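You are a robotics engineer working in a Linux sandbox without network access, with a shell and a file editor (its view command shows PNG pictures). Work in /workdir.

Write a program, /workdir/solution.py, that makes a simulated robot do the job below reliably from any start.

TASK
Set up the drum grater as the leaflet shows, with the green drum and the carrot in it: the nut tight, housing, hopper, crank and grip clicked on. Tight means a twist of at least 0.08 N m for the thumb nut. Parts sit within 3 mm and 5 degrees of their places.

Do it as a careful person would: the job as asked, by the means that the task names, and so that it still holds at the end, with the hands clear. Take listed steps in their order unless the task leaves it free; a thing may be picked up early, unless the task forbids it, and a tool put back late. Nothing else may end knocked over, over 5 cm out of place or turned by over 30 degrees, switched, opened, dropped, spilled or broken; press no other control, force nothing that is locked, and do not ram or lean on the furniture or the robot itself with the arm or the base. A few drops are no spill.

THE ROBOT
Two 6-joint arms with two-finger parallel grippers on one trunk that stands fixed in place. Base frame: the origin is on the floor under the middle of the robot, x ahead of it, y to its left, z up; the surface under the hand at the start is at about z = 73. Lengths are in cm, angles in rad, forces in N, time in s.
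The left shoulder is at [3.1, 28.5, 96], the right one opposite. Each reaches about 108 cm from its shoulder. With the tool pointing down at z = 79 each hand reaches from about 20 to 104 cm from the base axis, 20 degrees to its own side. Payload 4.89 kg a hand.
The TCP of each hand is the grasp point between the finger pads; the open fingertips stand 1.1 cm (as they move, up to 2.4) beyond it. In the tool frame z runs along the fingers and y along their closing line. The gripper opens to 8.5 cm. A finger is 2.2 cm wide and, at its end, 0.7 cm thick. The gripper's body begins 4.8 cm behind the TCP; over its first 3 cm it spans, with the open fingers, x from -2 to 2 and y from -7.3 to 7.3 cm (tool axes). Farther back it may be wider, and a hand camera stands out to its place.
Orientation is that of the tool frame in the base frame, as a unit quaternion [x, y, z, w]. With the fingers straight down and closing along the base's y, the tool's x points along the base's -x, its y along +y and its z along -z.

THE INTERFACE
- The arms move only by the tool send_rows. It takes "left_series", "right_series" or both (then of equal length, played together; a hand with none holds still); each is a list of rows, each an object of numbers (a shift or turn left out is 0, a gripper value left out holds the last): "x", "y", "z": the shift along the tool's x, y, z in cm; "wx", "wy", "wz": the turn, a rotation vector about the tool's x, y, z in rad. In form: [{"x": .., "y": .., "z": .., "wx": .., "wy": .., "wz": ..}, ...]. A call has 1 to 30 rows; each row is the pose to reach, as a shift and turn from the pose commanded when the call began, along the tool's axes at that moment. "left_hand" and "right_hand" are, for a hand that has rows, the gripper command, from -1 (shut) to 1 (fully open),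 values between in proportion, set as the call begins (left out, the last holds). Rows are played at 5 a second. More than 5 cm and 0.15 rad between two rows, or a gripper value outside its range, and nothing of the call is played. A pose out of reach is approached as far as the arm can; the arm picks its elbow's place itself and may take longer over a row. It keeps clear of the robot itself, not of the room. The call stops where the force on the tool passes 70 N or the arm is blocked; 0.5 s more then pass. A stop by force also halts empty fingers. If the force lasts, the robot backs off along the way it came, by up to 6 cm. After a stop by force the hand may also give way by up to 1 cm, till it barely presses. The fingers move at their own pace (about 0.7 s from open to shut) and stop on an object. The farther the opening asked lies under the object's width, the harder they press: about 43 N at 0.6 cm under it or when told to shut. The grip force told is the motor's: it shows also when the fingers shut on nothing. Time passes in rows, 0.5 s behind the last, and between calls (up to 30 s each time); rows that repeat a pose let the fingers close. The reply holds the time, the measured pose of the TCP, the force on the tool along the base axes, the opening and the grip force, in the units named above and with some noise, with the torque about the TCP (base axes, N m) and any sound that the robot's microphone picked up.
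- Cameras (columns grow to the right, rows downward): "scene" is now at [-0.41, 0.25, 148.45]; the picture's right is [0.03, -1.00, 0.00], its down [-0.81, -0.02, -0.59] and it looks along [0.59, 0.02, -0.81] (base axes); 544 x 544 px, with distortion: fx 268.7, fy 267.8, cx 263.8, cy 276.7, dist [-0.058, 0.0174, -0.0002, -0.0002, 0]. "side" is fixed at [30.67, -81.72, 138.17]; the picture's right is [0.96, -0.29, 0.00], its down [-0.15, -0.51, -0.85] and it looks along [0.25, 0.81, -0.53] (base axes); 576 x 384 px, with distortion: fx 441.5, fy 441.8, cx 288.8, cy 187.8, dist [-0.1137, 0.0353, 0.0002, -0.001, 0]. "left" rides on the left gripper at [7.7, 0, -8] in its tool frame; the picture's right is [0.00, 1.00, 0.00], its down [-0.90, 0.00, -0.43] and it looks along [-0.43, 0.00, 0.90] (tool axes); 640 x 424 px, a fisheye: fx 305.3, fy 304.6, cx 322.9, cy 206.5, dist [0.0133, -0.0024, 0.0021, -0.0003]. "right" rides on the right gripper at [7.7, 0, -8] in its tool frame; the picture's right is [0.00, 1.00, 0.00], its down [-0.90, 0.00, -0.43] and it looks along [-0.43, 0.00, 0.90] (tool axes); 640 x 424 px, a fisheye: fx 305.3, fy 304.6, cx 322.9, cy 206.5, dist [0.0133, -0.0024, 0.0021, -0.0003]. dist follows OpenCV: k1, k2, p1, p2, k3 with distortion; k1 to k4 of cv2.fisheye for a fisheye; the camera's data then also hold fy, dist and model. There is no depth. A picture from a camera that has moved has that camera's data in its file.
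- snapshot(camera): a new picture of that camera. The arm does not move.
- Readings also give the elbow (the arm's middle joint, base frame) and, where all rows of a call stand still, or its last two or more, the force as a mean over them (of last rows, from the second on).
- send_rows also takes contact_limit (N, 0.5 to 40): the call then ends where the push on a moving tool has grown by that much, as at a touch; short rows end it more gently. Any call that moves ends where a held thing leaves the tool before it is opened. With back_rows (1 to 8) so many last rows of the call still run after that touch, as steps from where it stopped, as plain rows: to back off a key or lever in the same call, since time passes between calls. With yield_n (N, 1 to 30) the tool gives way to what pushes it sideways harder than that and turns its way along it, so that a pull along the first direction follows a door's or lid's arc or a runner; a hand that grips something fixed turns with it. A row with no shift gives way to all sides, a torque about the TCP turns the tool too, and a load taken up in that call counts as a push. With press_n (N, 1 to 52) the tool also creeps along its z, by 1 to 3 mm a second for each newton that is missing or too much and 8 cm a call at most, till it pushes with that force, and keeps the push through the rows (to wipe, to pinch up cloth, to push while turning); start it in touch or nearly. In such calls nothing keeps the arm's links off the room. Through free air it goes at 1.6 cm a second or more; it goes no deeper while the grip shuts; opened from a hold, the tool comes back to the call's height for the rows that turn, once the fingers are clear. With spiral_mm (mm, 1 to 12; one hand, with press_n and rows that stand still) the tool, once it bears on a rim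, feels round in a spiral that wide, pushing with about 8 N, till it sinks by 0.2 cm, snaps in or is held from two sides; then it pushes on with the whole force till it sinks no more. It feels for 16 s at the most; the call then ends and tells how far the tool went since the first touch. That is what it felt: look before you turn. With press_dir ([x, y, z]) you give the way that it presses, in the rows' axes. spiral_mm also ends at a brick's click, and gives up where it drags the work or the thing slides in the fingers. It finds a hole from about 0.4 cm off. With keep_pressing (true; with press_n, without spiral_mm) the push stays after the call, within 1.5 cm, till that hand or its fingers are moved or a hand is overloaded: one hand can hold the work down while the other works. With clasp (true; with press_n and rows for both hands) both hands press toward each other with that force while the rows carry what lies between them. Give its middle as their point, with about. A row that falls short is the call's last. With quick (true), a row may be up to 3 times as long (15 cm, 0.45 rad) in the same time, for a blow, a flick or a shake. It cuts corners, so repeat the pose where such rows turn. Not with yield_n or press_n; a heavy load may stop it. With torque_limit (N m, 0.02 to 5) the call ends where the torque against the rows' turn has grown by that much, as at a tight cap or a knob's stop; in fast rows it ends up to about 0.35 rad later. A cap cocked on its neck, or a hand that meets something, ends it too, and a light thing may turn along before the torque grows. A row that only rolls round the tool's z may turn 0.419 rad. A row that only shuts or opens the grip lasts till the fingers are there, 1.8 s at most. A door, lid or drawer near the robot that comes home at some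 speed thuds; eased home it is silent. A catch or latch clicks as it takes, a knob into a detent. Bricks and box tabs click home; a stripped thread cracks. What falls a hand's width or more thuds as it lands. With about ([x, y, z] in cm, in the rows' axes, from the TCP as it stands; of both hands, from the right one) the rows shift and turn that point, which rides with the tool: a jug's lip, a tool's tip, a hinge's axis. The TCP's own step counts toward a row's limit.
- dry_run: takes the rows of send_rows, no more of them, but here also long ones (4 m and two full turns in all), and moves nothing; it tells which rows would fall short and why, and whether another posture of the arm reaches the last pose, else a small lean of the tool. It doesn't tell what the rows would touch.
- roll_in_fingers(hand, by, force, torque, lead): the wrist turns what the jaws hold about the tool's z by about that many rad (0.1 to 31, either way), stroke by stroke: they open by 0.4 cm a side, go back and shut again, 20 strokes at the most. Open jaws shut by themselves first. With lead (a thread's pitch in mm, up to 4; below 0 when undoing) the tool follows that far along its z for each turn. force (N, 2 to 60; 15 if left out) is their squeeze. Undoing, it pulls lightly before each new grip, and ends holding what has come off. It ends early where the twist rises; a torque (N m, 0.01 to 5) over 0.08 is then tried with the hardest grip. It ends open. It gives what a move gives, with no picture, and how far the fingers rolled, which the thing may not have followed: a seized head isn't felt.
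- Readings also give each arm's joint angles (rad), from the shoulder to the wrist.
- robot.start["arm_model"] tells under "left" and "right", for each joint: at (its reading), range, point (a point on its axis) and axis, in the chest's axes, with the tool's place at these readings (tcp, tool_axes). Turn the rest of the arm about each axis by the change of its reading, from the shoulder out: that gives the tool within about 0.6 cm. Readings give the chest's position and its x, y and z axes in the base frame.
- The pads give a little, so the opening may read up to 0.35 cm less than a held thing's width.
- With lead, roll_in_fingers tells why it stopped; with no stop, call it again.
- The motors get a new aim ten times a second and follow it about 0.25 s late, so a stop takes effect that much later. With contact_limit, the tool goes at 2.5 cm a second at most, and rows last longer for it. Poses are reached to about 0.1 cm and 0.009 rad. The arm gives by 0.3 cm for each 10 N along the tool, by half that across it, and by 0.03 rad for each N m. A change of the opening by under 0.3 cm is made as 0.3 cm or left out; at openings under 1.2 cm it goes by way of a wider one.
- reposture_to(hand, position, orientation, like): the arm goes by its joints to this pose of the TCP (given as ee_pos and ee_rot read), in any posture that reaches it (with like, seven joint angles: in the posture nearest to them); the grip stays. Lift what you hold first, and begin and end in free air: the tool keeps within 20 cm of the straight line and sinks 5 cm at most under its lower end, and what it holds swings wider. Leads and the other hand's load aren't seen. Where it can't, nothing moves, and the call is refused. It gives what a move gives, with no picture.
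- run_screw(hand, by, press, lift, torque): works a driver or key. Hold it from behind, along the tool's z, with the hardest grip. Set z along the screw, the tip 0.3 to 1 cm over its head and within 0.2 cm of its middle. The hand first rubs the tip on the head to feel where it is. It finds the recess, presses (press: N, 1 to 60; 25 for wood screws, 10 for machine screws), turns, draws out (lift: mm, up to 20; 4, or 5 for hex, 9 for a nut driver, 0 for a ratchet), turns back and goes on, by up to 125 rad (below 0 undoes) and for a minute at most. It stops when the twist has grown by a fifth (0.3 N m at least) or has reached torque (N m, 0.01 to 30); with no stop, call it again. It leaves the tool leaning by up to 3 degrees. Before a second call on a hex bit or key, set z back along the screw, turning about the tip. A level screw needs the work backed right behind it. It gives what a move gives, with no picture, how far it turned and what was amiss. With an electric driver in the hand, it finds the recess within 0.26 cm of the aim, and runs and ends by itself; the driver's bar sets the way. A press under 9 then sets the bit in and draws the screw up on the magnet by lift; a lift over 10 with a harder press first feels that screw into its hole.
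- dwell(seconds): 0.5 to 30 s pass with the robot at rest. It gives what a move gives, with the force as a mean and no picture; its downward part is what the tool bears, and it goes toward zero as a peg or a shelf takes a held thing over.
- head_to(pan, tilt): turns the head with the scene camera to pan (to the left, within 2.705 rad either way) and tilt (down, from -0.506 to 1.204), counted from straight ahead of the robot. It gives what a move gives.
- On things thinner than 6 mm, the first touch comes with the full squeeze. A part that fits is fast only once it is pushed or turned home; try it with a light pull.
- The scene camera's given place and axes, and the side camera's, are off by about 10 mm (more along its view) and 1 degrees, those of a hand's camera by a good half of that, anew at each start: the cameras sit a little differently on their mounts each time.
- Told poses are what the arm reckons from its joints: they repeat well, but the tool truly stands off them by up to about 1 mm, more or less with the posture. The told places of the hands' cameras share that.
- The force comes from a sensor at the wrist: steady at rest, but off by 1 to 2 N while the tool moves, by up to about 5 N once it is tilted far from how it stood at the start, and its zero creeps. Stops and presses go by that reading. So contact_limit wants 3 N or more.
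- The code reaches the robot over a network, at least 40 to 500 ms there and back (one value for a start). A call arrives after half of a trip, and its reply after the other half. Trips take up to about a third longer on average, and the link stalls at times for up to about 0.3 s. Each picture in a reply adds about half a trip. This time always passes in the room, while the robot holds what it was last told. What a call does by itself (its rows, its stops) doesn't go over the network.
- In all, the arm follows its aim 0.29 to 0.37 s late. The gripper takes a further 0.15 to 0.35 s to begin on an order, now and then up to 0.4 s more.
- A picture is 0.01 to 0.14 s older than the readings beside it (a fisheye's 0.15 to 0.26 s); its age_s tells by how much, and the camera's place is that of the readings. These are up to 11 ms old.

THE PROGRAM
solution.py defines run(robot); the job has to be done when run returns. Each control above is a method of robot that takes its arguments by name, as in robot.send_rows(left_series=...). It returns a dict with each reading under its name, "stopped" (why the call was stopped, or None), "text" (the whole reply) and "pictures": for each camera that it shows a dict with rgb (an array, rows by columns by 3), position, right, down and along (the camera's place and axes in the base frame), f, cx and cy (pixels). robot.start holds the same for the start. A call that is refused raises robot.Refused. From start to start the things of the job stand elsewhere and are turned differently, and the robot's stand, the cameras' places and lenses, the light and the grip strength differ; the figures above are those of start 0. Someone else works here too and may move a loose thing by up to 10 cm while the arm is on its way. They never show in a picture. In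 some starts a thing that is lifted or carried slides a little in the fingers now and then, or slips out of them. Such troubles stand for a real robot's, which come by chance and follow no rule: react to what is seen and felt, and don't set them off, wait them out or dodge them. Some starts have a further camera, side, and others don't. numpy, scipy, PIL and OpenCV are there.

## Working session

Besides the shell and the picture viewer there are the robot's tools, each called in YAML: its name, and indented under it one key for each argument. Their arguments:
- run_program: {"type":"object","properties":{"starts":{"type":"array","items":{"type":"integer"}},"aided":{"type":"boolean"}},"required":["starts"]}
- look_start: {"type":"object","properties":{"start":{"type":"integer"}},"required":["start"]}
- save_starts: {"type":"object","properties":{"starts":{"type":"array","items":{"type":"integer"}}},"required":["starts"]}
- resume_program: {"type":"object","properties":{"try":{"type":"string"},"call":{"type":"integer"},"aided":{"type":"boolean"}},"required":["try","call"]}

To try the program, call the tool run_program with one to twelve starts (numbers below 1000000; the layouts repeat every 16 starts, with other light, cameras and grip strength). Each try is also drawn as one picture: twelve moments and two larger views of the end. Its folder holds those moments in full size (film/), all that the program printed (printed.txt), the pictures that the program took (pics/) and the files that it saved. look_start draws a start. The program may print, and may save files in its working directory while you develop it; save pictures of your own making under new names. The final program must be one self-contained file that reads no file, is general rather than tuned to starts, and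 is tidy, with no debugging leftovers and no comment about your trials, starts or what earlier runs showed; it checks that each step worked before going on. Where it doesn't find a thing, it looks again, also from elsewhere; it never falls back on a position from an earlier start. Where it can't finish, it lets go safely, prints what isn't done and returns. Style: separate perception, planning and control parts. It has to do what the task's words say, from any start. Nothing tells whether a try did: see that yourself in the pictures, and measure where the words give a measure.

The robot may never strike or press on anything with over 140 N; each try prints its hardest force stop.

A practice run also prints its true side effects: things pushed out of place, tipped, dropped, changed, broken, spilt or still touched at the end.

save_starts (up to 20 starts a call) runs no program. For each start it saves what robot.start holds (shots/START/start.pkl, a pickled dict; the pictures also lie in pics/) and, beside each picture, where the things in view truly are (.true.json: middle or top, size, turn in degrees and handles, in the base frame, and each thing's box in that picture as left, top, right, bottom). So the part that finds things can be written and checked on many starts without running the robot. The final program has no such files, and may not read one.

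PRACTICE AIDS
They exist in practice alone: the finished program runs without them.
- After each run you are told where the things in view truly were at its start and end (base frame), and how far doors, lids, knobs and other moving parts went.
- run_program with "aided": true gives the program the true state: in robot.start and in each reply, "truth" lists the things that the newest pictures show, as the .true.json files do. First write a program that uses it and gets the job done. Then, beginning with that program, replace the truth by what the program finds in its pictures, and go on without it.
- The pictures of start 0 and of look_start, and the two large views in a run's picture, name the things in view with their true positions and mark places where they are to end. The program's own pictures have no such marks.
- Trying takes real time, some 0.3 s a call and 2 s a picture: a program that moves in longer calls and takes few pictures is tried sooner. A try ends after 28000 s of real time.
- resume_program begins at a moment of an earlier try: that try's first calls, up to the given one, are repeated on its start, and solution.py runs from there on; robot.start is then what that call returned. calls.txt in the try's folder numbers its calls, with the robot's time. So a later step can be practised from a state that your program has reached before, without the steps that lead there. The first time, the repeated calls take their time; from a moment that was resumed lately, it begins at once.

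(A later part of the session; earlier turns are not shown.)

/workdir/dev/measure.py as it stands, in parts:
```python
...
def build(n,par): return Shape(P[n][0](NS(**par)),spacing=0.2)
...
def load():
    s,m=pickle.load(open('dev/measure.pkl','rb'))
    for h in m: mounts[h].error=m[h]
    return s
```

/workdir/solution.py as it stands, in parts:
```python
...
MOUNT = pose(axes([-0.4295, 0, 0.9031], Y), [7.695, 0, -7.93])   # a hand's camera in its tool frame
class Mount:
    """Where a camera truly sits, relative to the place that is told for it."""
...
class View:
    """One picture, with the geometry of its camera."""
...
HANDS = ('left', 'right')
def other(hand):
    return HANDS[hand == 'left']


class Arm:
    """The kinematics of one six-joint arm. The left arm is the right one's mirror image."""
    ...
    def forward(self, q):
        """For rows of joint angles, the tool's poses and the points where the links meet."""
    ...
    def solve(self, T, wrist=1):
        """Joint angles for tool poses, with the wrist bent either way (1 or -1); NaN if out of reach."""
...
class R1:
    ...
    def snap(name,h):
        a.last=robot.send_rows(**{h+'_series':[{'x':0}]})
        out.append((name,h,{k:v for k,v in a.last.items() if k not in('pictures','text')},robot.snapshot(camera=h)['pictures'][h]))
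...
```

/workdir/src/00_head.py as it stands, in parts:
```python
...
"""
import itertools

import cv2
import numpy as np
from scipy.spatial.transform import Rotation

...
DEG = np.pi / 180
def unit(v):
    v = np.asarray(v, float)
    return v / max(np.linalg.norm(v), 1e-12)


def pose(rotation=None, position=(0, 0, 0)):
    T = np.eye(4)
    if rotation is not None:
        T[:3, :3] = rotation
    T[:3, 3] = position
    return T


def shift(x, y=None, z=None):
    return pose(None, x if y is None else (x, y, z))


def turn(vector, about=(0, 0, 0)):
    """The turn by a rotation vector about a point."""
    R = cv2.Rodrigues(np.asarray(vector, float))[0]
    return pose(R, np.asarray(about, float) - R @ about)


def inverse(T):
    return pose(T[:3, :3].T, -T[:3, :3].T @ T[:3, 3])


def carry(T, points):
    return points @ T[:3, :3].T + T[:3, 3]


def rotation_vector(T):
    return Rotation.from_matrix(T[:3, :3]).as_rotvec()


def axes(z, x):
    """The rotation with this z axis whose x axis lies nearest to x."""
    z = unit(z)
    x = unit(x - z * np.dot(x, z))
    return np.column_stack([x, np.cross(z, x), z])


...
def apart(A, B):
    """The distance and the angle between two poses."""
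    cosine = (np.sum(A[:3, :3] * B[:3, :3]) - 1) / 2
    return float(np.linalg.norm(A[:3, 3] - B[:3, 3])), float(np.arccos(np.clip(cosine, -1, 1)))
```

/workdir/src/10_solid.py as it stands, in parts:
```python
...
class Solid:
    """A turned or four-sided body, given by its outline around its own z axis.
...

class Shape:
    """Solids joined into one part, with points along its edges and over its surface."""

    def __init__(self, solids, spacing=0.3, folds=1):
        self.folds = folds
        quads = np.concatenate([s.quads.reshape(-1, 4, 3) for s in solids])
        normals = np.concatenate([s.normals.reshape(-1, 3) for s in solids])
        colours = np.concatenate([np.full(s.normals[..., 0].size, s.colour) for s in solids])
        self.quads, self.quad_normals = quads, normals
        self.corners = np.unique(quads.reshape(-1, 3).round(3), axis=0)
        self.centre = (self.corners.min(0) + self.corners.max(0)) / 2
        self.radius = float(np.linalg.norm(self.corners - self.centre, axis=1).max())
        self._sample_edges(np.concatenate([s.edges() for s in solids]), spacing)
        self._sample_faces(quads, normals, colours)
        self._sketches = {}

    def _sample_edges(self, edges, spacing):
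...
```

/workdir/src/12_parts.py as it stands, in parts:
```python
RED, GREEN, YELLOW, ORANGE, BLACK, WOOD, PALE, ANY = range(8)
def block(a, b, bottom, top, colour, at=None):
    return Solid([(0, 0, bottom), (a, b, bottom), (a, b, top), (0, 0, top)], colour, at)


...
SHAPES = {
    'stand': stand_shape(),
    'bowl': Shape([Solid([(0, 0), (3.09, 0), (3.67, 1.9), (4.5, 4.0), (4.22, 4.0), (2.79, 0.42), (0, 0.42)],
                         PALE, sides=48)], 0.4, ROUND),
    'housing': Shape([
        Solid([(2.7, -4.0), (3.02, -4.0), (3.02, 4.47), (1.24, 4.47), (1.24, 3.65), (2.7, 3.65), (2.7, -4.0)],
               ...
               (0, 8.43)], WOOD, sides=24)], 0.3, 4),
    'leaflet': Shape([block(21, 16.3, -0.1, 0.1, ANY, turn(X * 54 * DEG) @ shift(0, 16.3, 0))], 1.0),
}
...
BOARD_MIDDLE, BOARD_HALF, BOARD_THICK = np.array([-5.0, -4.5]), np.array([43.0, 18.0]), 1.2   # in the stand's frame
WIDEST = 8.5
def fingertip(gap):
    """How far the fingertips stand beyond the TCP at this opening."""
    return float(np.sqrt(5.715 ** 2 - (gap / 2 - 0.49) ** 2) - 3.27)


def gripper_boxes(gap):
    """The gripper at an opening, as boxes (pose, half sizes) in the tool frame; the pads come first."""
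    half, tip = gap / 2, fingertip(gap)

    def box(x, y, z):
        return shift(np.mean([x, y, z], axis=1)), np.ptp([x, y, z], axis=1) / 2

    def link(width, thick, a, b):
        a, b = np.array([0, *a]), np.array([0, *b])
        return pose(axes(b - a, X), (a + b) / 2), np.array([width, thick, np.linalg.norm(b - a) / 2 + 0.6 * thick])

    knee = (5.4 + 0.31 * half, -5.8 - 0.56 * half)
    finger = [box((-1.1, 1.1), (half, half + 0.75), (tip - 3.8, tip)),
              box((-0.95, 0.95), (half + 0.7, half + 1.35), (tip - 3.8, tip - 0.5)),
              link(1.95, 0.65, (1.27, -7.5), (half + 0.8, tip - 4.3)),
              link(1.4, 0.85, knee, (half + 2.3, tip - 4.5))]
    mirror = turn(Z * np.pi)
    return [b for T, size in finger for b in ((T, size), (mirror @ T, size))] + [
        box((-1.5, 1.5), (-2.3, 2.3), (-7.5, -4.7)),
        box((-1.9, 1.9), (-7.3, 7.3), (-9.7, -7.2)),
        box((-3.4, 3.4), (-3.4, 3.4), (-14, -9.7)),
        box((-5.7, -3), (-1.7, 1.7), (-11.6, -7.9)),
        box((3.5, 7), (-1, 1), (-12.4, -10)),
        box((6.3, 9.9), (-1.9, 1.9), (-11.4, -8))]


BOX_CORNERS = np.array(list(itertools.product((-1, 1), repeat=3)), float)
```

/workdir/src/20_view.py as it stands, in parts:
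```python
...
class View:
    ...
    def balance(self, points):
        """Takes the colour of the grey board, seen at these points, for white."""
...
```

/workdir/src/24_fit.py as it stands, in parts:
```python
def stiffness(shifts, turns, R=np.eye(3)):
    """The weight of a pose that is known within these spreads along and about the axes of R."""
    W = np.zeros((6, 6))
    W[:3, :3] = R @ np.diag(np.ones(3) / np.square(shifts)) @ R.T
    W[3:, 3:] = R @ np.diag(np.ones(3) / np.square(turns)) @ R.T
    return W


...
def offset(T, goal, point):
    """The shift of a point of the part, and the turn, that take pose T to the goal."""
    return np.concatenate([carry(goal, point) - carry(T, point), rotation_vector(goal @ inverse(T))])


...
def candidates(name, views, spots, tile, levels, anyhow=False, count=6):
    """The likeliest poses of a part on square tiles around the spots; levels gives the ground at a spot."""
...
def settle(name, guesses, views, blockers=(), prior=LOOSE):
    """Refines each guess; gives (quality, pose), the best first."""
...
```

View /workdir/pics/o1.png

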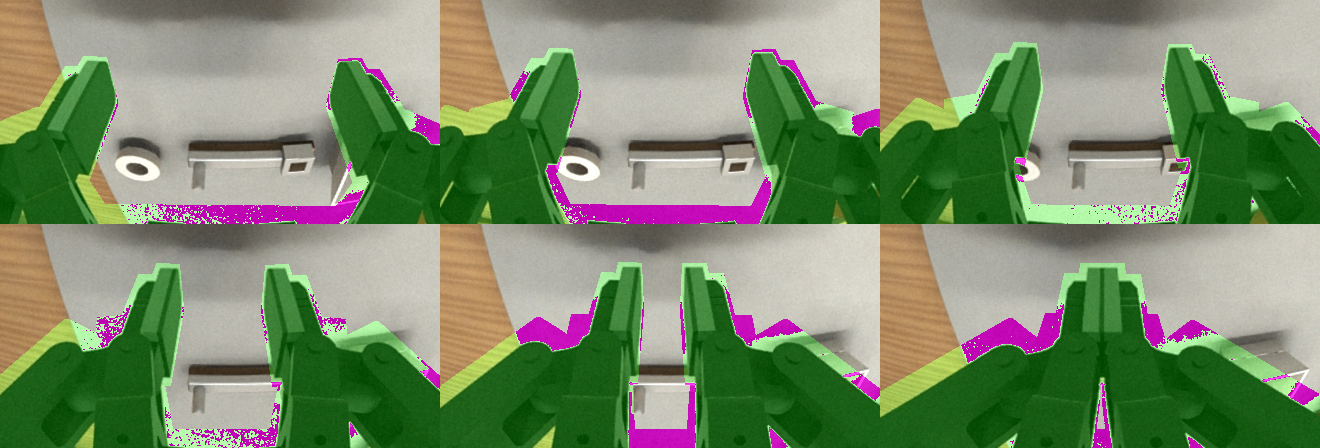

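```bash
cd /workdir; python3 - <<'EOF'
s=open('/workdir/src/10_solid.py').read()
s=s.replace("""        self._sketches = {}
""","""        self.skin = skin_points(quads, max(0.35, spacing))
        self._sketches = {}
""")
s=s.replace("""class Shape:""","""def skin_points(quads, spacing):
    \"\"\"Points all over some four-cornered faces, about a spacing apart.\"\"\"
    points = []
    for a, b, c, d in quads:
        u, v = (np.linspace(0, 1, 2 + int(max(np.linalg.norm(p), np.linalg.norm(q)) / spacing))[:, None]
                for p, q in ((b - a, c - d), (d - a, c - b)))
        points.append(((a + u * (b - a)) * (1 - v[:, None]) + (d + u * (c - d)) * v[:, None]).reshape(-1, 3))
    points = np.concatenate(points)
    return points[np.unique(np.round(points / spacing), axis=0, return_index=True)[1]]


class Shape:""")
open('/workdir/src/10_solid.py','w').write(s)
s=open('/workdir/src/00_head.py').read()
s=s.replace("import itertools\n","import functools\nimport itertools\n").replace("from scipy.spatial.transform","from scipy.spatial import cKDTree\nfrom scipy.spatial.transform")
open('/workdir/src/00_head.py','w').write(s)
s=open('/workdir/src/12_parts.py').read()
s=s.replace("def gripper_boxes(gap):","@functools.lru_cache(maxsize=None)\ndef gripper_boxes(gap):")
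s=s.replace("""    'leaflet': Shape(""","""    'drum rack': Shape([block(3.0, 0.45, 0, 2.5, WOOD, shift(0, y, 0)) for y in (2.7, 6.8)]),
    'crank rack': Shape([block(4.2, 0.4, 0, 0.8, WOOD, shift(3.1, 0, 0))]),
    'pot': Shape([Solid([(0, 0), (12.3, 0), (12.3, 14), (15.6, 14), (15.6, 18), (12.3, 20), (3, 24.5), (0, 24.5)], ANY)], 1.5),
    'leaflet': Shape(""")
open('/workdir/src/12_parts.py','w').write(s)
EOF
cat > src/42_world.py <<'EOF'


class World:
    """What is known about where things are."""

    def __init__(self, start):
        self.arms = {hand: Arm(start, hand) for hand in HANDS}
        self.joints, self.gaps = {}, {}
        self.held = {hand: None for hand in HANDS}   # (name, the part's pose in the tool frame)
        self.poses = {}
        self.fitted = ['stand']
        self.level = 74.2

    @property
    def stand(self):
        return self.poses['stand']

    def off_board(self, points):
        """How far points lie outside the board's outline; below zero on the board."""
        flat = np.abs(carry(inverse(self.stand), points)[..., :2] - BOARD_MIDDLE) - BOARD_HALF
        return flat.max(axis=-1)

    def ground(self, points):
        """The height of the board, the table or the robot's trunk under points."""
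        if 'stand' not in self.poses:
            return np.full(points.shape[:-1], self.level + 10)
        height = self.stand[2, 3] - BOARD_THICK * (self.off_board(points) > 0.25)
        return np.where(points[..., 0] < 20, 81.0, height)

    def levels(self, spot, reach):
        """The heights on which a thing within reach of a spot may lie."""
        top = self.stand[2, 3]
        outside = self.off_board(np.array([*spot, top]))
        return [top] * bool(outside < reach) + [top - BOARD_THICK] * bool(outside > -reach)

    def things(self, without=()):
        """(shape, pose) of everything that is not in a hand."""
        return [(SHAPES[name.split(':')[0]], T) for name, T in self.poses.items() if name not in without]

    def tool(self, hand):
        return self.arms[hand].forward(self.joints[hand])[0][0]


def arm_balls(arm, q):
    """The tool's poses, and balls (centres, radii) that cover the arm up to the gripper, for rows of joint angles."""
    T, points = arm.forward(q)
    base, elbow, end, first, second = points.transpose(1, 0, 2)
    across, link = (first - end) / arm.aside, (second - first) / arm.wrist
    z = T[:, :3, 2]
    chains = [(base + 13.8 * across, elbow + 13.8 * across, 7, 6.2), (elbow, end, 9, 5.0),
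              (end - 2 * across, first, 5, 4.2), (first - 2 * link, second, 5, 4.1),
              (second - 3.3 * z, second + 11.5 * z, 7, 4.05)]
    centres = np.stack([a + share * (b - a) for a, b, n, _ in chains for share in np.linspace(0, 1, n)], axis=1)
    return T, centres, np.concatenate([np.full(n, r) for _, _, n, r in chains])


def box_distance(points, boxes):
    """How far points in the tool frame are from the nearest of some boxes; below zero inside one."""
    nearest = np.full(len(points), np.inf)
    for T, size in boxes:
        out = np.abs((points - T[:3, 3]) @ T[:3, :3]) - size
        nearest = np.minimum(nearest, np.linalg.norm(np.maximum(out, 0), axis=1) + np.minimum(out.max(axis=1), 0))
    return nearest


@functools.lru_cache(maxsize=None)
def gripper_skin(gap):
    lattice = np.array(list(itertools.product(np.linspace(-1, 1, 3), np.linspace(-1, 1, 3), np.linspace(-1, 1, 5))))
    return np.concatenate([carry(T, lattice * size) for T, size in gripper_boxes(gap)])


class Space:
    """The room that one arm has, with the other arm standing as it does."""

    FAR = 4.0

    def __init__(self, world, hand, without=(), alone=False):
        self.world, self.arm = world, world.arms[hand]
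        clouds = [carry(T, shape.skin) for shape, T in world.things(without)] + [np.zeros((1, 3))]
        self.balls, self.radii = np.zeros((1, 3)), np.zeros(1)
        if not alone:
            second = other(hand)
            (T,), (self.balls,), self.radii = arm_balls(world.arms[second], world.joints[second])
            clouds.append(carry(T, gripper_skin(round(world.gaps[second], 1))))
            if world.held[second] and world.held[second][0] not in without:
                name, grasp = world.held[second]
                clouds.append(carry(T @ grasp, SHAPES[name].skin))
        self.points = np.concatenate(clouds)
        self.tree = cKDTree(self.points)

    def clearance(self, q, gap, load=None):
        """The least distance to anything, for rows of joint angles; the arm's links count 1 cm less.

        A load is (name, pose in the tool frame)."""
        q = np.atleast_2d(q)
        room = np.full(len(q), -1.0)
        valid = np.nonzero(~np.isnan(q).any(axis=1))[0]
        if len(valid):
            room[valid] = self._clearance(q[valid], round(gap, 1), load)
        return room

    def _clearance(self, q, gap, load):
        T, centres, radii = arm_balls(self.arm, q)
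        boxes = gripper_boxes(gap)
        corners = np.concatenate([carry(B, BOX_CORNERS * size) for B, size in boxes])
        if load:
            skin = SHAPES[load[0]].skin
            carried = carry(load[1], skin[::1 + len(skin) // 150])
            corners = np.concatenate([corners, carried])
        corners = corners @ T[:, :3, :3].transpose(0, 2, 1) + T[:, None, :3, 3]
        links = np.minimum(self.tree.query(centres, distance_upper_bound=12)[0], centres[..., 2] - self.world.ground(centres))
        room = np.minimum((corners[..., 2] - self.world.ground(corners)).min(axis=1), (links - radii).min(axis=1) - 1)
        rim = corners[:, ::3]
        room = np.minimum(room, self._between(centres, radii, self.balls, self.radii) - 2)
        room = np.minimum(room, self._between(rim, 0, self.balls, self.radii) - 1.5)
        room = np.minimum(room, self._between(rim, 0, centres[:, :19], radii[:19]) - 1)
        room = np.minimum(room, self._between(centres[:, 26:], radii[26:], centres[:, :14], radii[:14]) - 1)
        if load:
            room = np.minimum(room, self.tree.query(corners[:, -len(carried):], distance_upper_bound=self.FAR)[0].min(axis=1))
        for i in np.nonzero(room > 0)[0]:
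            near = self.points[self.tree.query_ball_point(carry(T[i], -5.0 * Z), 15)]
            near = (near - T[i, :3, 3]) @ T[i, :3, :3]
            near = near[(np.abs(near[:, 1]) < 10) & (near[:, 2] < 5) & (np.abs(near[:, 0]) < np.where(near[:, 2] < -5.4, 12.5, 4.5))]
            room[i] = min(room[i], box_distance(near, boxes).min(initial=2.5))
        return np.minimum(room, 2.5)

    @staticmethod
    def _between(centres, radii, others, other_radii):
        gaps = np.linalg.norm(centres[:, :, None] - others[..., None, :, :], axis=3) - other_radii
        return (gaps.min(axis=2) - radii).min(axis=1)

    def along(self, ways, gap, load=None):
        """The least clearance along each of several ways (arrays of tool poses), and the joint angles at their starts."""
        ways = np.asarray(ways)
        q = self.arm.solve(ways).reshape(len(ways), -1, 6)
        steady = np.abs(np.diff(q, axis=1)).max(axis=(1, 2), initial=0) < 0.9
        room = np.where(steady & ~np.isnan(q).any(axis=(1, 2)), np.inf, -1.0)
        for i in range(q.shape[1]):
            room[room > 0] = np.minimum(room[room > 0], self.clearance(q[room > 0, i], gap, load))
        return room, q[:, 0]


def strain(q):
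    """How awkward postures are: a stretched elbow, a wrist near its singular line or its ends."""
    q = np.atleast_2d(q)
    return (3 * np.maximum(0, 0.7 - q[:, 2]) + 2 * np.maximum(0, 0.35 - np.abs(np.sin(q[:, 4])))
            + 0.6 * np.maximum(0, np.abs(q[:, 5]) - 2.2) + 0.3 * np.maximum(0, np.abs(q[:, 3] - 1.8) - 1.4))


def joint_line(arm, a, b, fineness=1.0):
    """Joint angles from a (left out) to b, spaced as the arm's rows may be."""
    count = max(1, int(np.ceil(np.abs(b - a).max() / 0.16 * fineness)))
    while True:
        q = a + np.linspace(0, 1, count + 1)[:, None] * (b - a)
        T = arm.forward(q)[0]
        steps = np.array([apart(A, B) for A, B in zip(T, T[1:])]).max(axis=0) / [4.4, 0.135] * fineness
        if steps.max() <= 1:
            return q[1:]
        count = max(count + 1, int(count * steps.max()))


def plan_path(space, start, goal, gap, load=None, margin=1.2):
    """Postures that lead from start to goal (straight lines in joint space between them), or None."""
    arm = space.arm
    ends = space.clearance([start, goal], gap, load)
    end_points = arm.forward([start, goal])[0][:, :3, 3]

    def free(a, b):
        q = joint_line(arm, a, b, 2.5)
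        away = np.linalg.norm(arm.forward(q)[0][:, None, :3, 3] - end_points, axis=2)
        needed = np.minimum(margin, (ends - 0.1 + 0.2 * away).min(axis=1))
        return all((space.clearance(q[k::3], gap, load) >= needed[k::3]).all() for k in range(min(3, len(q))))

    def ways_out(q):
        T = arm.forward(q)[0][0]
        out = [arm.solve(shift(0, 0, up) @ T @ shift(0, 0, -back))[0]
               for up, back in ((6, 0), (0, 6), (12, 0), (8, 7), (20, 0))]
        return [q] + [o for o in out if not np.isnan(o).any() and free(q, o)]

    if free(start, goal):
        return [goal]
    firsts, lasts = ways_out(start), ways_out(goal)
    pairs = sorted(itertools.product(firsts, lasts), key=lambda p: np.linalg.norm(np.diff([start, *p, goal], axis=0), axis=1).sum())
    for a, b in pairs[1:]:
        if free(a, b):
            return [a, b, goal]
    random = np.random.default_rng(0)
    for spread in np.linspace(0.1, 0.9, 60):
        a, b = firsts[random.integers(len(firsts))], lasts[random.integers(len(lasts))]
        via = a + random.uniform(0.2, 0.8) * (b - a) + random.normal(0, spread, 6) * [0.4, 0.4, 0.5, 1, 0.6, 1]
        via[1] -= 0.3 * spread
        via = arm.solve(arm.forward(via)[0])[0]
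        if space.clearance(via, gap, load)[0] > margin and free(a, via) and free(via, b):
            return [a, via, b, goal]
    return None


def camera_at(point, direction, distance, roll=0.0):
    """The tool pose whose camera looks at a point along a direction, with the tool as upright as it can be."""
    along = unit(direction)
    heading = along - Z * along[2]
    camera = pose(axes(along, np.cross(unit(heading) + Z, along)), point - along * distance)
    return camera @ turn(Z * roll) @ inverse(MOUNT)


def slanted(heading, slant):
    """The downward direction that leans by a slant toward a heading."""
    return np.array([np.cos(heading) * np.sin(slant), np.sin(heading) * np.sin(slant), -np.cos(slant)])
EOF
cat > src/44_grasp.py <<'EOF'


class Grasp:
    """A way to hold a part: the tool's pose in the part's frame, and the part's width between the pads."""

    def __init__(self, tool, width, tilt, cost):
        self.tool, self.width, self.tilt, self.cost = tool, width, tilt, cost

    def opening(self, slack):
        return min(WIDEST, self.width + slack)


def pinches(point, closing, approach, width, tilts, depths, cost=0.0, sides=(0.0,)):
    """Grasps at a point, tilted about the closing line, with the fingertips some depth past the point."""
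    closing, grasps = unit(closing), []
    for tilt, depth, side, flip in itertools.product(tilts, depths, sides, (1, -1)):
        z = turn(closing * tilt * DEG)[:3, :3] @ unit(approach)
        x = np.cross(closing, z)
        tcp = np.array(point) - z * (fingertip(width) - depth) + x * side * np.sign(tilt)
        if tilt or not side:
            grasps.append(Grasp(pose(axes(z, x * flip), tcp), width, abs(tilt),
                                cost + 0.6 * (1 - depth / depths[0]) + 0.5 * abs(side)))
    return grasps


@functools.lru_cache(maxsize=None)
def grasps_of(name):
    """The grasps of a part, up to turns that leave it the same, in which only the pads touch it."""
    every, half = range(-165, 181, 15), range(-90, 91, 15)
    wall = unit([0.36, 0, 0.93])
    grasps = {
        'bowl': lambda: pinches([4.02, 0, 3.15], np.cross(Y, wall), -wall, 0.4, (0, 15, -15, 30, -30), (0.9,)),
        'housing': lambda: (pinches([0, 0, 6.4], X, -Z, 3.96, range(-135, 136, 15), (1.3,))
                            + pinches([0, 0, 6.4], Y, -Z, 3.96, range(-135, 136, 15), (1.3,))
                            + pinches([0.48, 0, -4.2], X, Z, 3.66, range(-120, 121, 15), (0.8,), 1.0)),
        'drum': lambda: [g for a in np.arange(-45, 45, 7.5) * DEG for c in [np.array([-np.sin(a), np.cos(a), 0])] for g in (
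            pinches([0, 0, 0.05], c, np.cross(c, Z), 5.76, (0,), (1.3,))
            + pinches([0, 0, 0.6], c, np.cross(c, Z), 5.76, (-30, -45, -60, -90), (0.5, 0.35), 0.5, (0, 0.6, -0.6))
            + pinches([0, 0, 4.5], c, np.cross(c, Z), 5.18, range(-45, 46, 15), (1.0,), 1.0))],
        'bush': lambda: (pinches([0, 0, 1.2], Y, -Z, 3.18, every, (0.8, 0.33), 0, (0, 0.6, -0.6))
                         + pinches([0, 0, 0.8], Z, -X, 1.59, (0,), (0.9,), 1.0)),
        'crank': lambda: (pinches([0, 0, 0.6], Y, -Z, 1.96, every, (0.52, 0.3), 0, (0, 0.6, -0.6))
                          + pinches([3.4, 0, 0.35], Y, -Z, 0.98, every, (0.2,), 1.0)
                          + pinches([3.4, 0, 0.35], Z, -Y, 0.7, every, (0.4,), 1.0)),
        'nut': lambda: (pinches([0, 0, 0.7], Y, -Z, 2.84, every, (0.45, 0.25), 0, (0, 0.6, -0.6))
                        + pinches([0, 0, 0.87], Z, -X, 1.75, (0,), (0.9,), 1.0)),
        'grip': lambda: pinches([0, 0, 2.0], Y, -Z, 2.14, every, (0.7, 0.35)),
        'hopper': lambda: (pinches([0, 0, 3.4], Y, -Z, 5.8, every, (1.2, 0.7))
                           + pinches([0, 2.58, 3.0], unit([0, 0.956, -0.293]), [0, -0.293, -0.956], 0.35, (0, 20, -20), (0.7,), 1.5)),
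        'carrot': lambda: (pinches([0, 0, 2.9], Y, -Z, 2.86, half, (0.6,))
                           + pinches([0, 0, 1.8], Y, -Z, 2.86, every, (0.9, 0.5), 0.5)),
        'pusher': lambda: (pinches([0, 0, 5.3], Y, -Z, 3.18, half, (0.9, 0.5))
                           + [g for c in (Y, X + Y) for g in pinches([0, 0, 7.5], c, -Z, 2.64, (0,), (0.8,), 0.3)]
                           + pinches([0, 0, 3.3], Y, -Z, 3.18, every, (0.9,), 0.5)),
    }[name]()
    skin = SHAPES[name].skin

    def only_pads(g):
        local = carry(inverse(g.tool), skin)
        return (box_distance(local, gripper_boxes(round(g.width, 1))[4:]).min() > 0.15
                and box_distance(local, gripper_boxes(round(g.opening(1.0), 1))).min() > 0.05)

    return [g for g in grasps if only_pads(g)]


def twins(name):
    folds = SHAPES[name].folds
    return np.array([turn(Z * 2 * np.pi * k / folds) for k in range(folds)])


class Hold:
    """A grasp with the place where the tool takes or leaves the part."""

    def __init__(self, hand, grasp, tool, q, opening, cost):
        self.hand, self.grasp, self.tool, self.q, self.opening, self.cost = hand, grasp, tool, q, opening, cost


def holds(space, hand, name, T, grasps, way=-Z, travel=4.0, slacks=(2.0, 1.2, 0.7), least=0.1):
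    """For each grasp, the holds on a part at a pose from which the open hand can back out,
    and from which the part can be drawn back by the travel, against the way."""
    found = {}
    turned = T @ twins(name)
    for grasp in grasps:
        tools = turned @ grasp.tool
        tools = tools[tools[:, 2, 2] < 0.12]
        options = []
        for slack in slacks:
            if len(tools):
                opening = grasp.opening(slack)
                ways = [[G, G @ shift(0, 0, -2.5), G @ shift(0, 0, -BACK_OFF)] for G in tools]
                room, q = space.along(ways, opening)
                clear = room >= least
                if clear.any():
                    ways = [[G, shift(-way * travel / 2) @ G, shift(-way * travel) @ G] for G in tools[clear]]
                    room[clear] = np.minimum(room[clear], space.along(ways, grasp.width)[0] + 0.05)
                clear = room >= least
                cost = grasp.cost + strain(q) + 0.5 * (slacks[0] - slack) + 0.8 * np.maximum(0, 0.8 - room)
                options += [Hold(hand, grasp, tools[i], q[i], opening, cost[i]) for i in np.nonzero(clear)[0]]
                tools = tools[(room > -0.9) & (room < 0.5)]
        if options:
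            found[grasp] = options
    return found


BACK_OFF = 5.0


def best_pair(takes, leaves, start):
    """The cheapest (cost, take, leave) with one and the same grasp, or None."""
    best = None
    for grasp in (g for g in takes if g in leaves):
        for take, leave in itertools.product(takes[grasp], leaves[grasp]):
            cost = (take.cost + leave.cost - grasp.cost + 0.7 * (1 + take.tool[2, 2])
                    + 0.12 * np.abs(take.q - leave.q).sum() + 0.05 * np.abs(take.q - start).sum())
            if best is None or cost < best[0]:
                best = cost, take, leave
    return best
EOF
cat > src/60_control.py <<'EOF'


# ---------------------------------------------------------------- control

class Setback(Exception):
    """Something went otherwise than planned; the step may be tried again."""


class Body:
    """Drives the arms and keeps the world's record of them up to date."""

    def __init__(self, robot, world):
        self.robot, self.world = robot, world
        self.mounts = {hand: Mount() for hand in HANDS}
        self.reading = dict(robot.start)
        self.note(robot.start)

    def note(self, reply):
        self.reading.update(reply)
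        for hand in HANDS:
            self.world.joints[hand] = np.array(self.reading[hand + '_joint angles'])[[0, 1, 3, 4, 5, 6]]
            self.world.gaps[hand] = float(self.reading[hand + '_finger_gap'])
        return reply

    def tool(self, hand):
        return pose(Rotation.from_quat(self.reading[hand + '_ee_rot']).as_matrix(), self.reading[hand + '_ee_pos'])

    def force(self, hand):
        return np.array(self.reading[hand + '_force'], float)

    def torque(self, hand):
        return np.array(self.reading[hand + '_wrist_torque'], float)

    def play(self, hand, poses, opening=None, **options):
        """Sends tool poses as rows; gives the reason if the robot stopped."""
        if opening is not None:
            options[hand + '_hand'] = float(np.clip(2 * opening / WIDEST - 1, -1, 1))
        for first in range(0, len(poses), 30):
            back = inverse(self.tool(hand))
            steps = [np.concatenate([(back @ T)[:3, 3], rotation_vector(back @ T)]) for T in poses[first:first + 30]]
            rows = [dict(zip(('x', 'y', 'z', 'wx', 'wy', 'wz'), map(float, step))) for step in steps]
            reply = self.note(self.robot.send_rows(**{hand + '_series': rows}, **options))
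            if reply['stopped']:
                return reply['stopped']
        return None

    def line(self, hand, goal, pace=3.0, about=(0, 0, 0), **options):
        """Moves a point of the tool straight to where it is at the goal, by so many cm a row."""
        here = self.tool(hand)
        about = np.asarray(about, float)
        step = offset(here, goal, about)
        distance, angle = apart(here, goal)
        count = max(1, int(np.ceil(max(distance / pace, angle / min(0.13, 0.06 * pace)))))
        return self.play(hand, [shift(k * step[:3]) @ turn(k * step[3:], carry(here, about)) @ here
                                for k in np.arange(1, count + 1) / count], **options)

    def rest(self, hand, rows=1, opening=None):
        """Stands still, for the fingers to move or for a steady force reading."""
        return self.play(hand, [self.tool(hand)] * rows, opening)

    def travel(self, hand, goal, opening=None, without=()):
        """Takes the tool, and what it holds, to a pose by a free path."""
        world, arm = self.world, self.world.arms[hand]
        start, end = world.joints[hand], arm.solve(goal)[0]
        if np.isnan(end).any():
            raise Setback('out of reach')
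        gap = max(world.gaps[hand], opening or 0)
        path = plan_path(Space(world, hand, without), start, end, gap, world.held[hand])
        if path is None:
            raise Setback('no free path')
        for a, b in zip([start] + path, path):
            if np.abs(b - a).max() > 1e-6:
                stopped = self.play(hand, arm.forward(joint_line(arm, a, b))[0], opening)
                if stopped:
                    raise Setback(stopped)
        distance, angle = apart(self.tool(hand), goal)
        if distance > 0.25 or angle > 0.012:
            self.line(hand, goal)
            distance, angle = apart(self.tool(hand), goal)
        if distance > 1.0 or angle > 0.06:
            raise Setback('the arm fell short')

    def park(self, hand):
        """Takes an empty hand to its own side, out of the other's way."""
        side = 1 if hand == 'left' else -1
        goal = pose(axes(-Z, -X), (42, 44 * side, 106))
        if apart(self.tool(hand), goal)[0] > 2:
            self.travel(hand, goal)

    def picture(self, hand):
        view = View(self.robot.snapshot(camera=hand)['pictures'][hand], self.mounts[hand], round(self.world.gaps[hand], 1))
        if 'stand' in self.world.poses:
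            view.balance(board_points(self.world.stand))
        return view
EOF
cat >> src/24_fit.py <<'EOF'


def board_points(stand):
    grid = np.array(list(itertools.product(np.linspace(-0.95, 0.95, 30), np.linspace(-0.9, 0.9, 14), (0,))))
    return carry(stand, grid * [*BOARD_HALF, 0] + [*BOARD_MIDDLE, 0])
EOF
cat > src/70_survey.py <<'EOF'


class Scout:
    """Moves the cameras and tells the world what they find."""

    def __init__(self, body):
        self.body, self.world = body, body.world
        self.views = []

    def look(self, hand, point, distance, heading, slant, without=()):
        """A picture of a point from about this side and this far, or None if the camera cannot get there."""
        world = self.world
        wishes = sorted(itertools.product((0, 12, -12, 25, -25, 45, -45, 70, -70), (0, 8, -8, 16, 26), (0, 3, 7, 12), (0, 40, -40, 90, -90)),
                        key=lambda w: abs(w[0]) / 25 + abs(w[1]) / 10 + w[2] / 4 + abs(w[3]) / 50)
        tools = np.array([camera_at(point, slanted(heading + h * DEG, slant + s * DEG), distance + d, r * DEG) for h, s, d, r in wishes])
        q = world.arms[hand].solve(tools)
        space = Space(world, hand, without)
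        usable = [i for i in np.nonzero(strain(q) < 0.9)[0][:250]]
        tries = 0
        for i in usable:
            if tries < 4 and space.clearance(q[i], world.gaps[hand], world.held[hand])[0] > 1.5:
                tries += 1
                try:
                    self.body.travel(hand, tools[i], without=without)
                except Setback as setback:
                    if str(setback) != 'no free path':
                        raise
                    continue
                return self.body.picture(hand)
        return None

    def heading_from(self, hand, point):
        arm = self.world.arms[hand]
        x, y, _ = point - arm.base * arm.mirror
        return np.arctan2(y, x)

    def find_stand(self):
        """Finds the stand from afar, then sets each camera's mount right by looking at it from several sides."""
        body, world = self.body, self.world
        for hand in HANDS:
            body.park(hand)
        views = []
        spots = list(itertools.product(range(36, 100, 12), range(-48, 49, 12)))
        for x, y in ((62, 10), (75, 22), (50, 25)):
            for hand, side in zip(HANDS, (1, -1)):
                point = np.array([x, y * side, world.level])
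                views += filter(None, [self.look(hand, point, 40, -0.8 * side, 28 * DEG)])
            found = settle('stand', candidates('stand', views, spots, 12, lambda spot: [world.level], count=4), views, prior=UPRIGHT)
            if found and found[0][0] > 0.33:
                break
        else:
            raise Setback('the stand is not to be seen')
        world.poses['stand'] = found[0][1]
        for view in views:
            view.balance(board_points(world.stand))
        self.views = views

    def survey(self):
        """Pictures of the whole work place, and close ones of the stand, which set the cameras' mounts right."""
        body, world = self.body, self.world
        world.poses['pot'] = world.stand @ shift(48, 29, -BOARD_THICK)
        world.poses['leaflet'] = world.stand @ shift(-25, 16, -BOARD_THICK)
        ahead = np.arctan2(world.stand[1, 1], world.stand[0, 1])
        close = []
        for hand, side in zip(HANDS, (-1, 1)):
            body.park(other(hand))
            for x, y in ((31, -13), (31, 10), (10, 12), (10, -14)):
                point = carry(world.stand, np.array([x * side - 2.0, y, 0]))
                heading = (ahead + self.heading_from(hand, point)) / 2
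                self.views += filter(None, [self.look(hand, point, 27, heading, 20 * DEG)])
            point = carry(world.stand, np.array([-3.0, 0, 3]))
            for around, slant, distance in ((-45, 35, 20), (15, 12, 21), (75, 42, 19)):
                close += filter(None, [self.look(hand, point, distance, ahead + side * around * DEG, slant * DEG)])
        self.views += close
        return close


UPRIGHT = stiffness(3.0, (0.002, 0.002, 1.0))
EOF
cat > dev/build.sh <<'EOF'
#!/bin/bash
# usage: build.sh [extra file appended]
cd /workdir; cat src/[0-9]*.py > solution.py; for f in "$@"; do cat $f >> solution.py; done; python3 -m py_compile solution.py
EOF
chmod +x dev/build.sh
cat > dev/run_survey.py <<'EOF'

import pickle,time
def run(robot):
    world=World(robot.start); body=Body(robot,world); scout=Scout(body)
    raw=[]; snap=robot.snapshot
    class P:
        def __getattr__(s,k): return getattr(robot,k)
        def snapshot(s,camera):
            r=snap(camera=camera); raw.append((camera,r['pictures'][camera],world.gaps[camera])); return r
    body.robot=P()
    t=time.time()
    try:
        scout.find_stand(); print(world.stand[:3,3],len(raw))
        scout.survey()
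    finally:
        pickle.dump(dict(raw=raw,stand=world.poses.get('stand'),start={k:v for k,v in robot.start.items() if k!='pictures'}),open('survey.pkl','wb'))
        print(len(raw),time.time()-t,time.process_time())
EOF
dev/build.sh dev/run_survey.py
```

```text
(no output)
```

run_program:
  starts: [0,5]

```text
start 0: the program ran to its end; ended at 50 s after 36 calls; force stops 0; side effects: none; picture: runs/005_start0/film.png
truly, at the start (base frame, cm): catch bowl middle [50.6, 2.4, 76.2], turned -76.0 degrees; green grating drum middle [59.9, 29.6, 78.2], turned 115.0 degrees; white bush middle [43.0, 13.4, 74.3], turned -90.0 degrees; carrot piece middle [78.4, 16.6, 76.0], turned 140.0 degrees; wooden pusher middle [85.4, 26.5, 74.6], turned -107.0 degrees; grater housing middle [74.1, -22.9, 77.0], turned 135.0 degrees; grater crank middle [61.9, -28.1, 76.4], turned -90.0 degrees; thumb nut middle [53.7, 16.4, 75.1], turned 59.0 degrees; black crank grip middle [75.2, -36.8, 75.3], turned 151.0 degrees; grater hopper middle [54.4, -32.5, 76.0], turned -125.0 degrees; yellow grating drum middle [50.4, 29.6, 78.2], turned 168.0 degrees; grey parts board middle [61.9, 3.0, 74.9], turned -90.0 degrees; grater stand middle [66.4, 2.5, 78.6], turned -90.0 degrees
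truly, at the end (base frame, cm): catch bowl middle [50.6, 2.4, 76.2], turned -76.0 degrees; green grating drum middle [59.9, 29.6, 78.2], turned 115.0 degrees; white bush middle [43.0, 13.4, 74.3], turned -90.0 degrees; carrot piece middle [78.4, 16.6, 76.0], turned 140.0 degrees; wooden pusher middle [85.4, 26.5, 74.6], turned -107.0 degrees; grater housing middle [74.1, -22.9, 77.0], turned 135.0 degrees; grater crank middle [61.9, -28.1, 76.4], turned -90.0 degrees; thumb nut middle [53.7, 16.4, 75.1], turned 59.0 degrees; black crank grip middle [75.2, -36.8, 75.3], turned 151.0 degrees; grater hopper middle [54.4, -32.5, 76.0], turned -125.0 degrees; grater stand middle [66.4, 2.5, 78.6], turned -90.0 degrees; grey parts board middle [61.9, 3.0, 74.9], turned -90.0 degrees; yellow grating drum middle [50.4, 29.6, 78.2], turned 168.0 degrees; grater leaflet middle [100.0, 18.4, 86.3], turned -90.0 degrees
[66.98451246 -2.10677477 73.81652931] 2
16 44.473934173583984 2.37989191

start 5: the program ran to its end; ended at 54 s after 36 calls; force stops 0; side effects: none; picture: runs/005_start5/film.png
truly, at the start (base frame, cm): catch bowl middle [58.3, 2.3, 76.2], turned -72.0 degrees; green grating drum middle [49.7, 20.9, 78.2], turned 163.0 degrees; white bush middle [87.8, -23.9, 75.0], turned -22.0 degrees; carrot piece middle [48.6, 32.4, 76.0], turned -82.0 degrees; wooden pusher middle [57.7, 22.2, 78.4], turned 170.0 degrees; grater housing middle [91.8, 7.4, 76.8], turned 91.0 degrees; grater crank middle [91.9, -18.5, 76.4], turned -45.0 degrees; thumb nut middle [82.6, -15.2, 75.1], turned 166.0 degrees; black crank grip middle [87.2, -4.4, 75.3], turned -104.0 degrees; grater hopper middle [97.0, -14.4, 76.0], turned 144.0 degrees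; grater leaflet middle [79.1, 43.3, 86.3], turned -49.0 degrees; grater stand middle [73.5, 6.3, 78.6], turned -45.0 degrees; yellow grating drum middle [43.0, 14.2, 78.2], turned -145.0 degrees; grey parts board middle [69.9, 3.5, 74.9], turned -45.0 degrees
truly, at the end (base frame, cm): catch bowl middle [58.3, 2.3, 76.2], turned -72.0 degrees; green grating drum middle [49.7, 20.9, 78.2], turned 163.0 degrees; white bush middle [87.8, -23.9, 75.0], turned -22.0 degrees; carrot piece middle [48.6, 32.4, 76.0], turned -82.0 degrees; wooden pusher middle [57.7, 22.2, 78.4], turned 170.0 degrees; grater housing middle [91.8, 7.4, 76.8], turned 91.0 degrees; grater crank middle [91.9, -18.5, 76.4], turned -45.0 degrees; thumb nut middle [82.6, -15.2, 75.1], turned 166.0 degrees; black crank grip middle [87.2, -4.4, 75.3], turned -104.0 degrees; grater hopper middle [97.0, -14.4, 76.0], turned 144.0 degrees; grater stand middle [73.5, 6.3, 78.6], turned -45.0 degrees; grey parts board middle [69.9, 3.5, 74.9], turned -45.0 degrees; yellow grating drum middle [43.0, 14.2, 78.2], turned -145.0 degrees; grater leaflet middle [79.1, 43.3, 86.3], turned -49.0 degrees
[76.17391583  3.03145534 74.58281374] 2
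16 46.06899404525757 2.3293986
```

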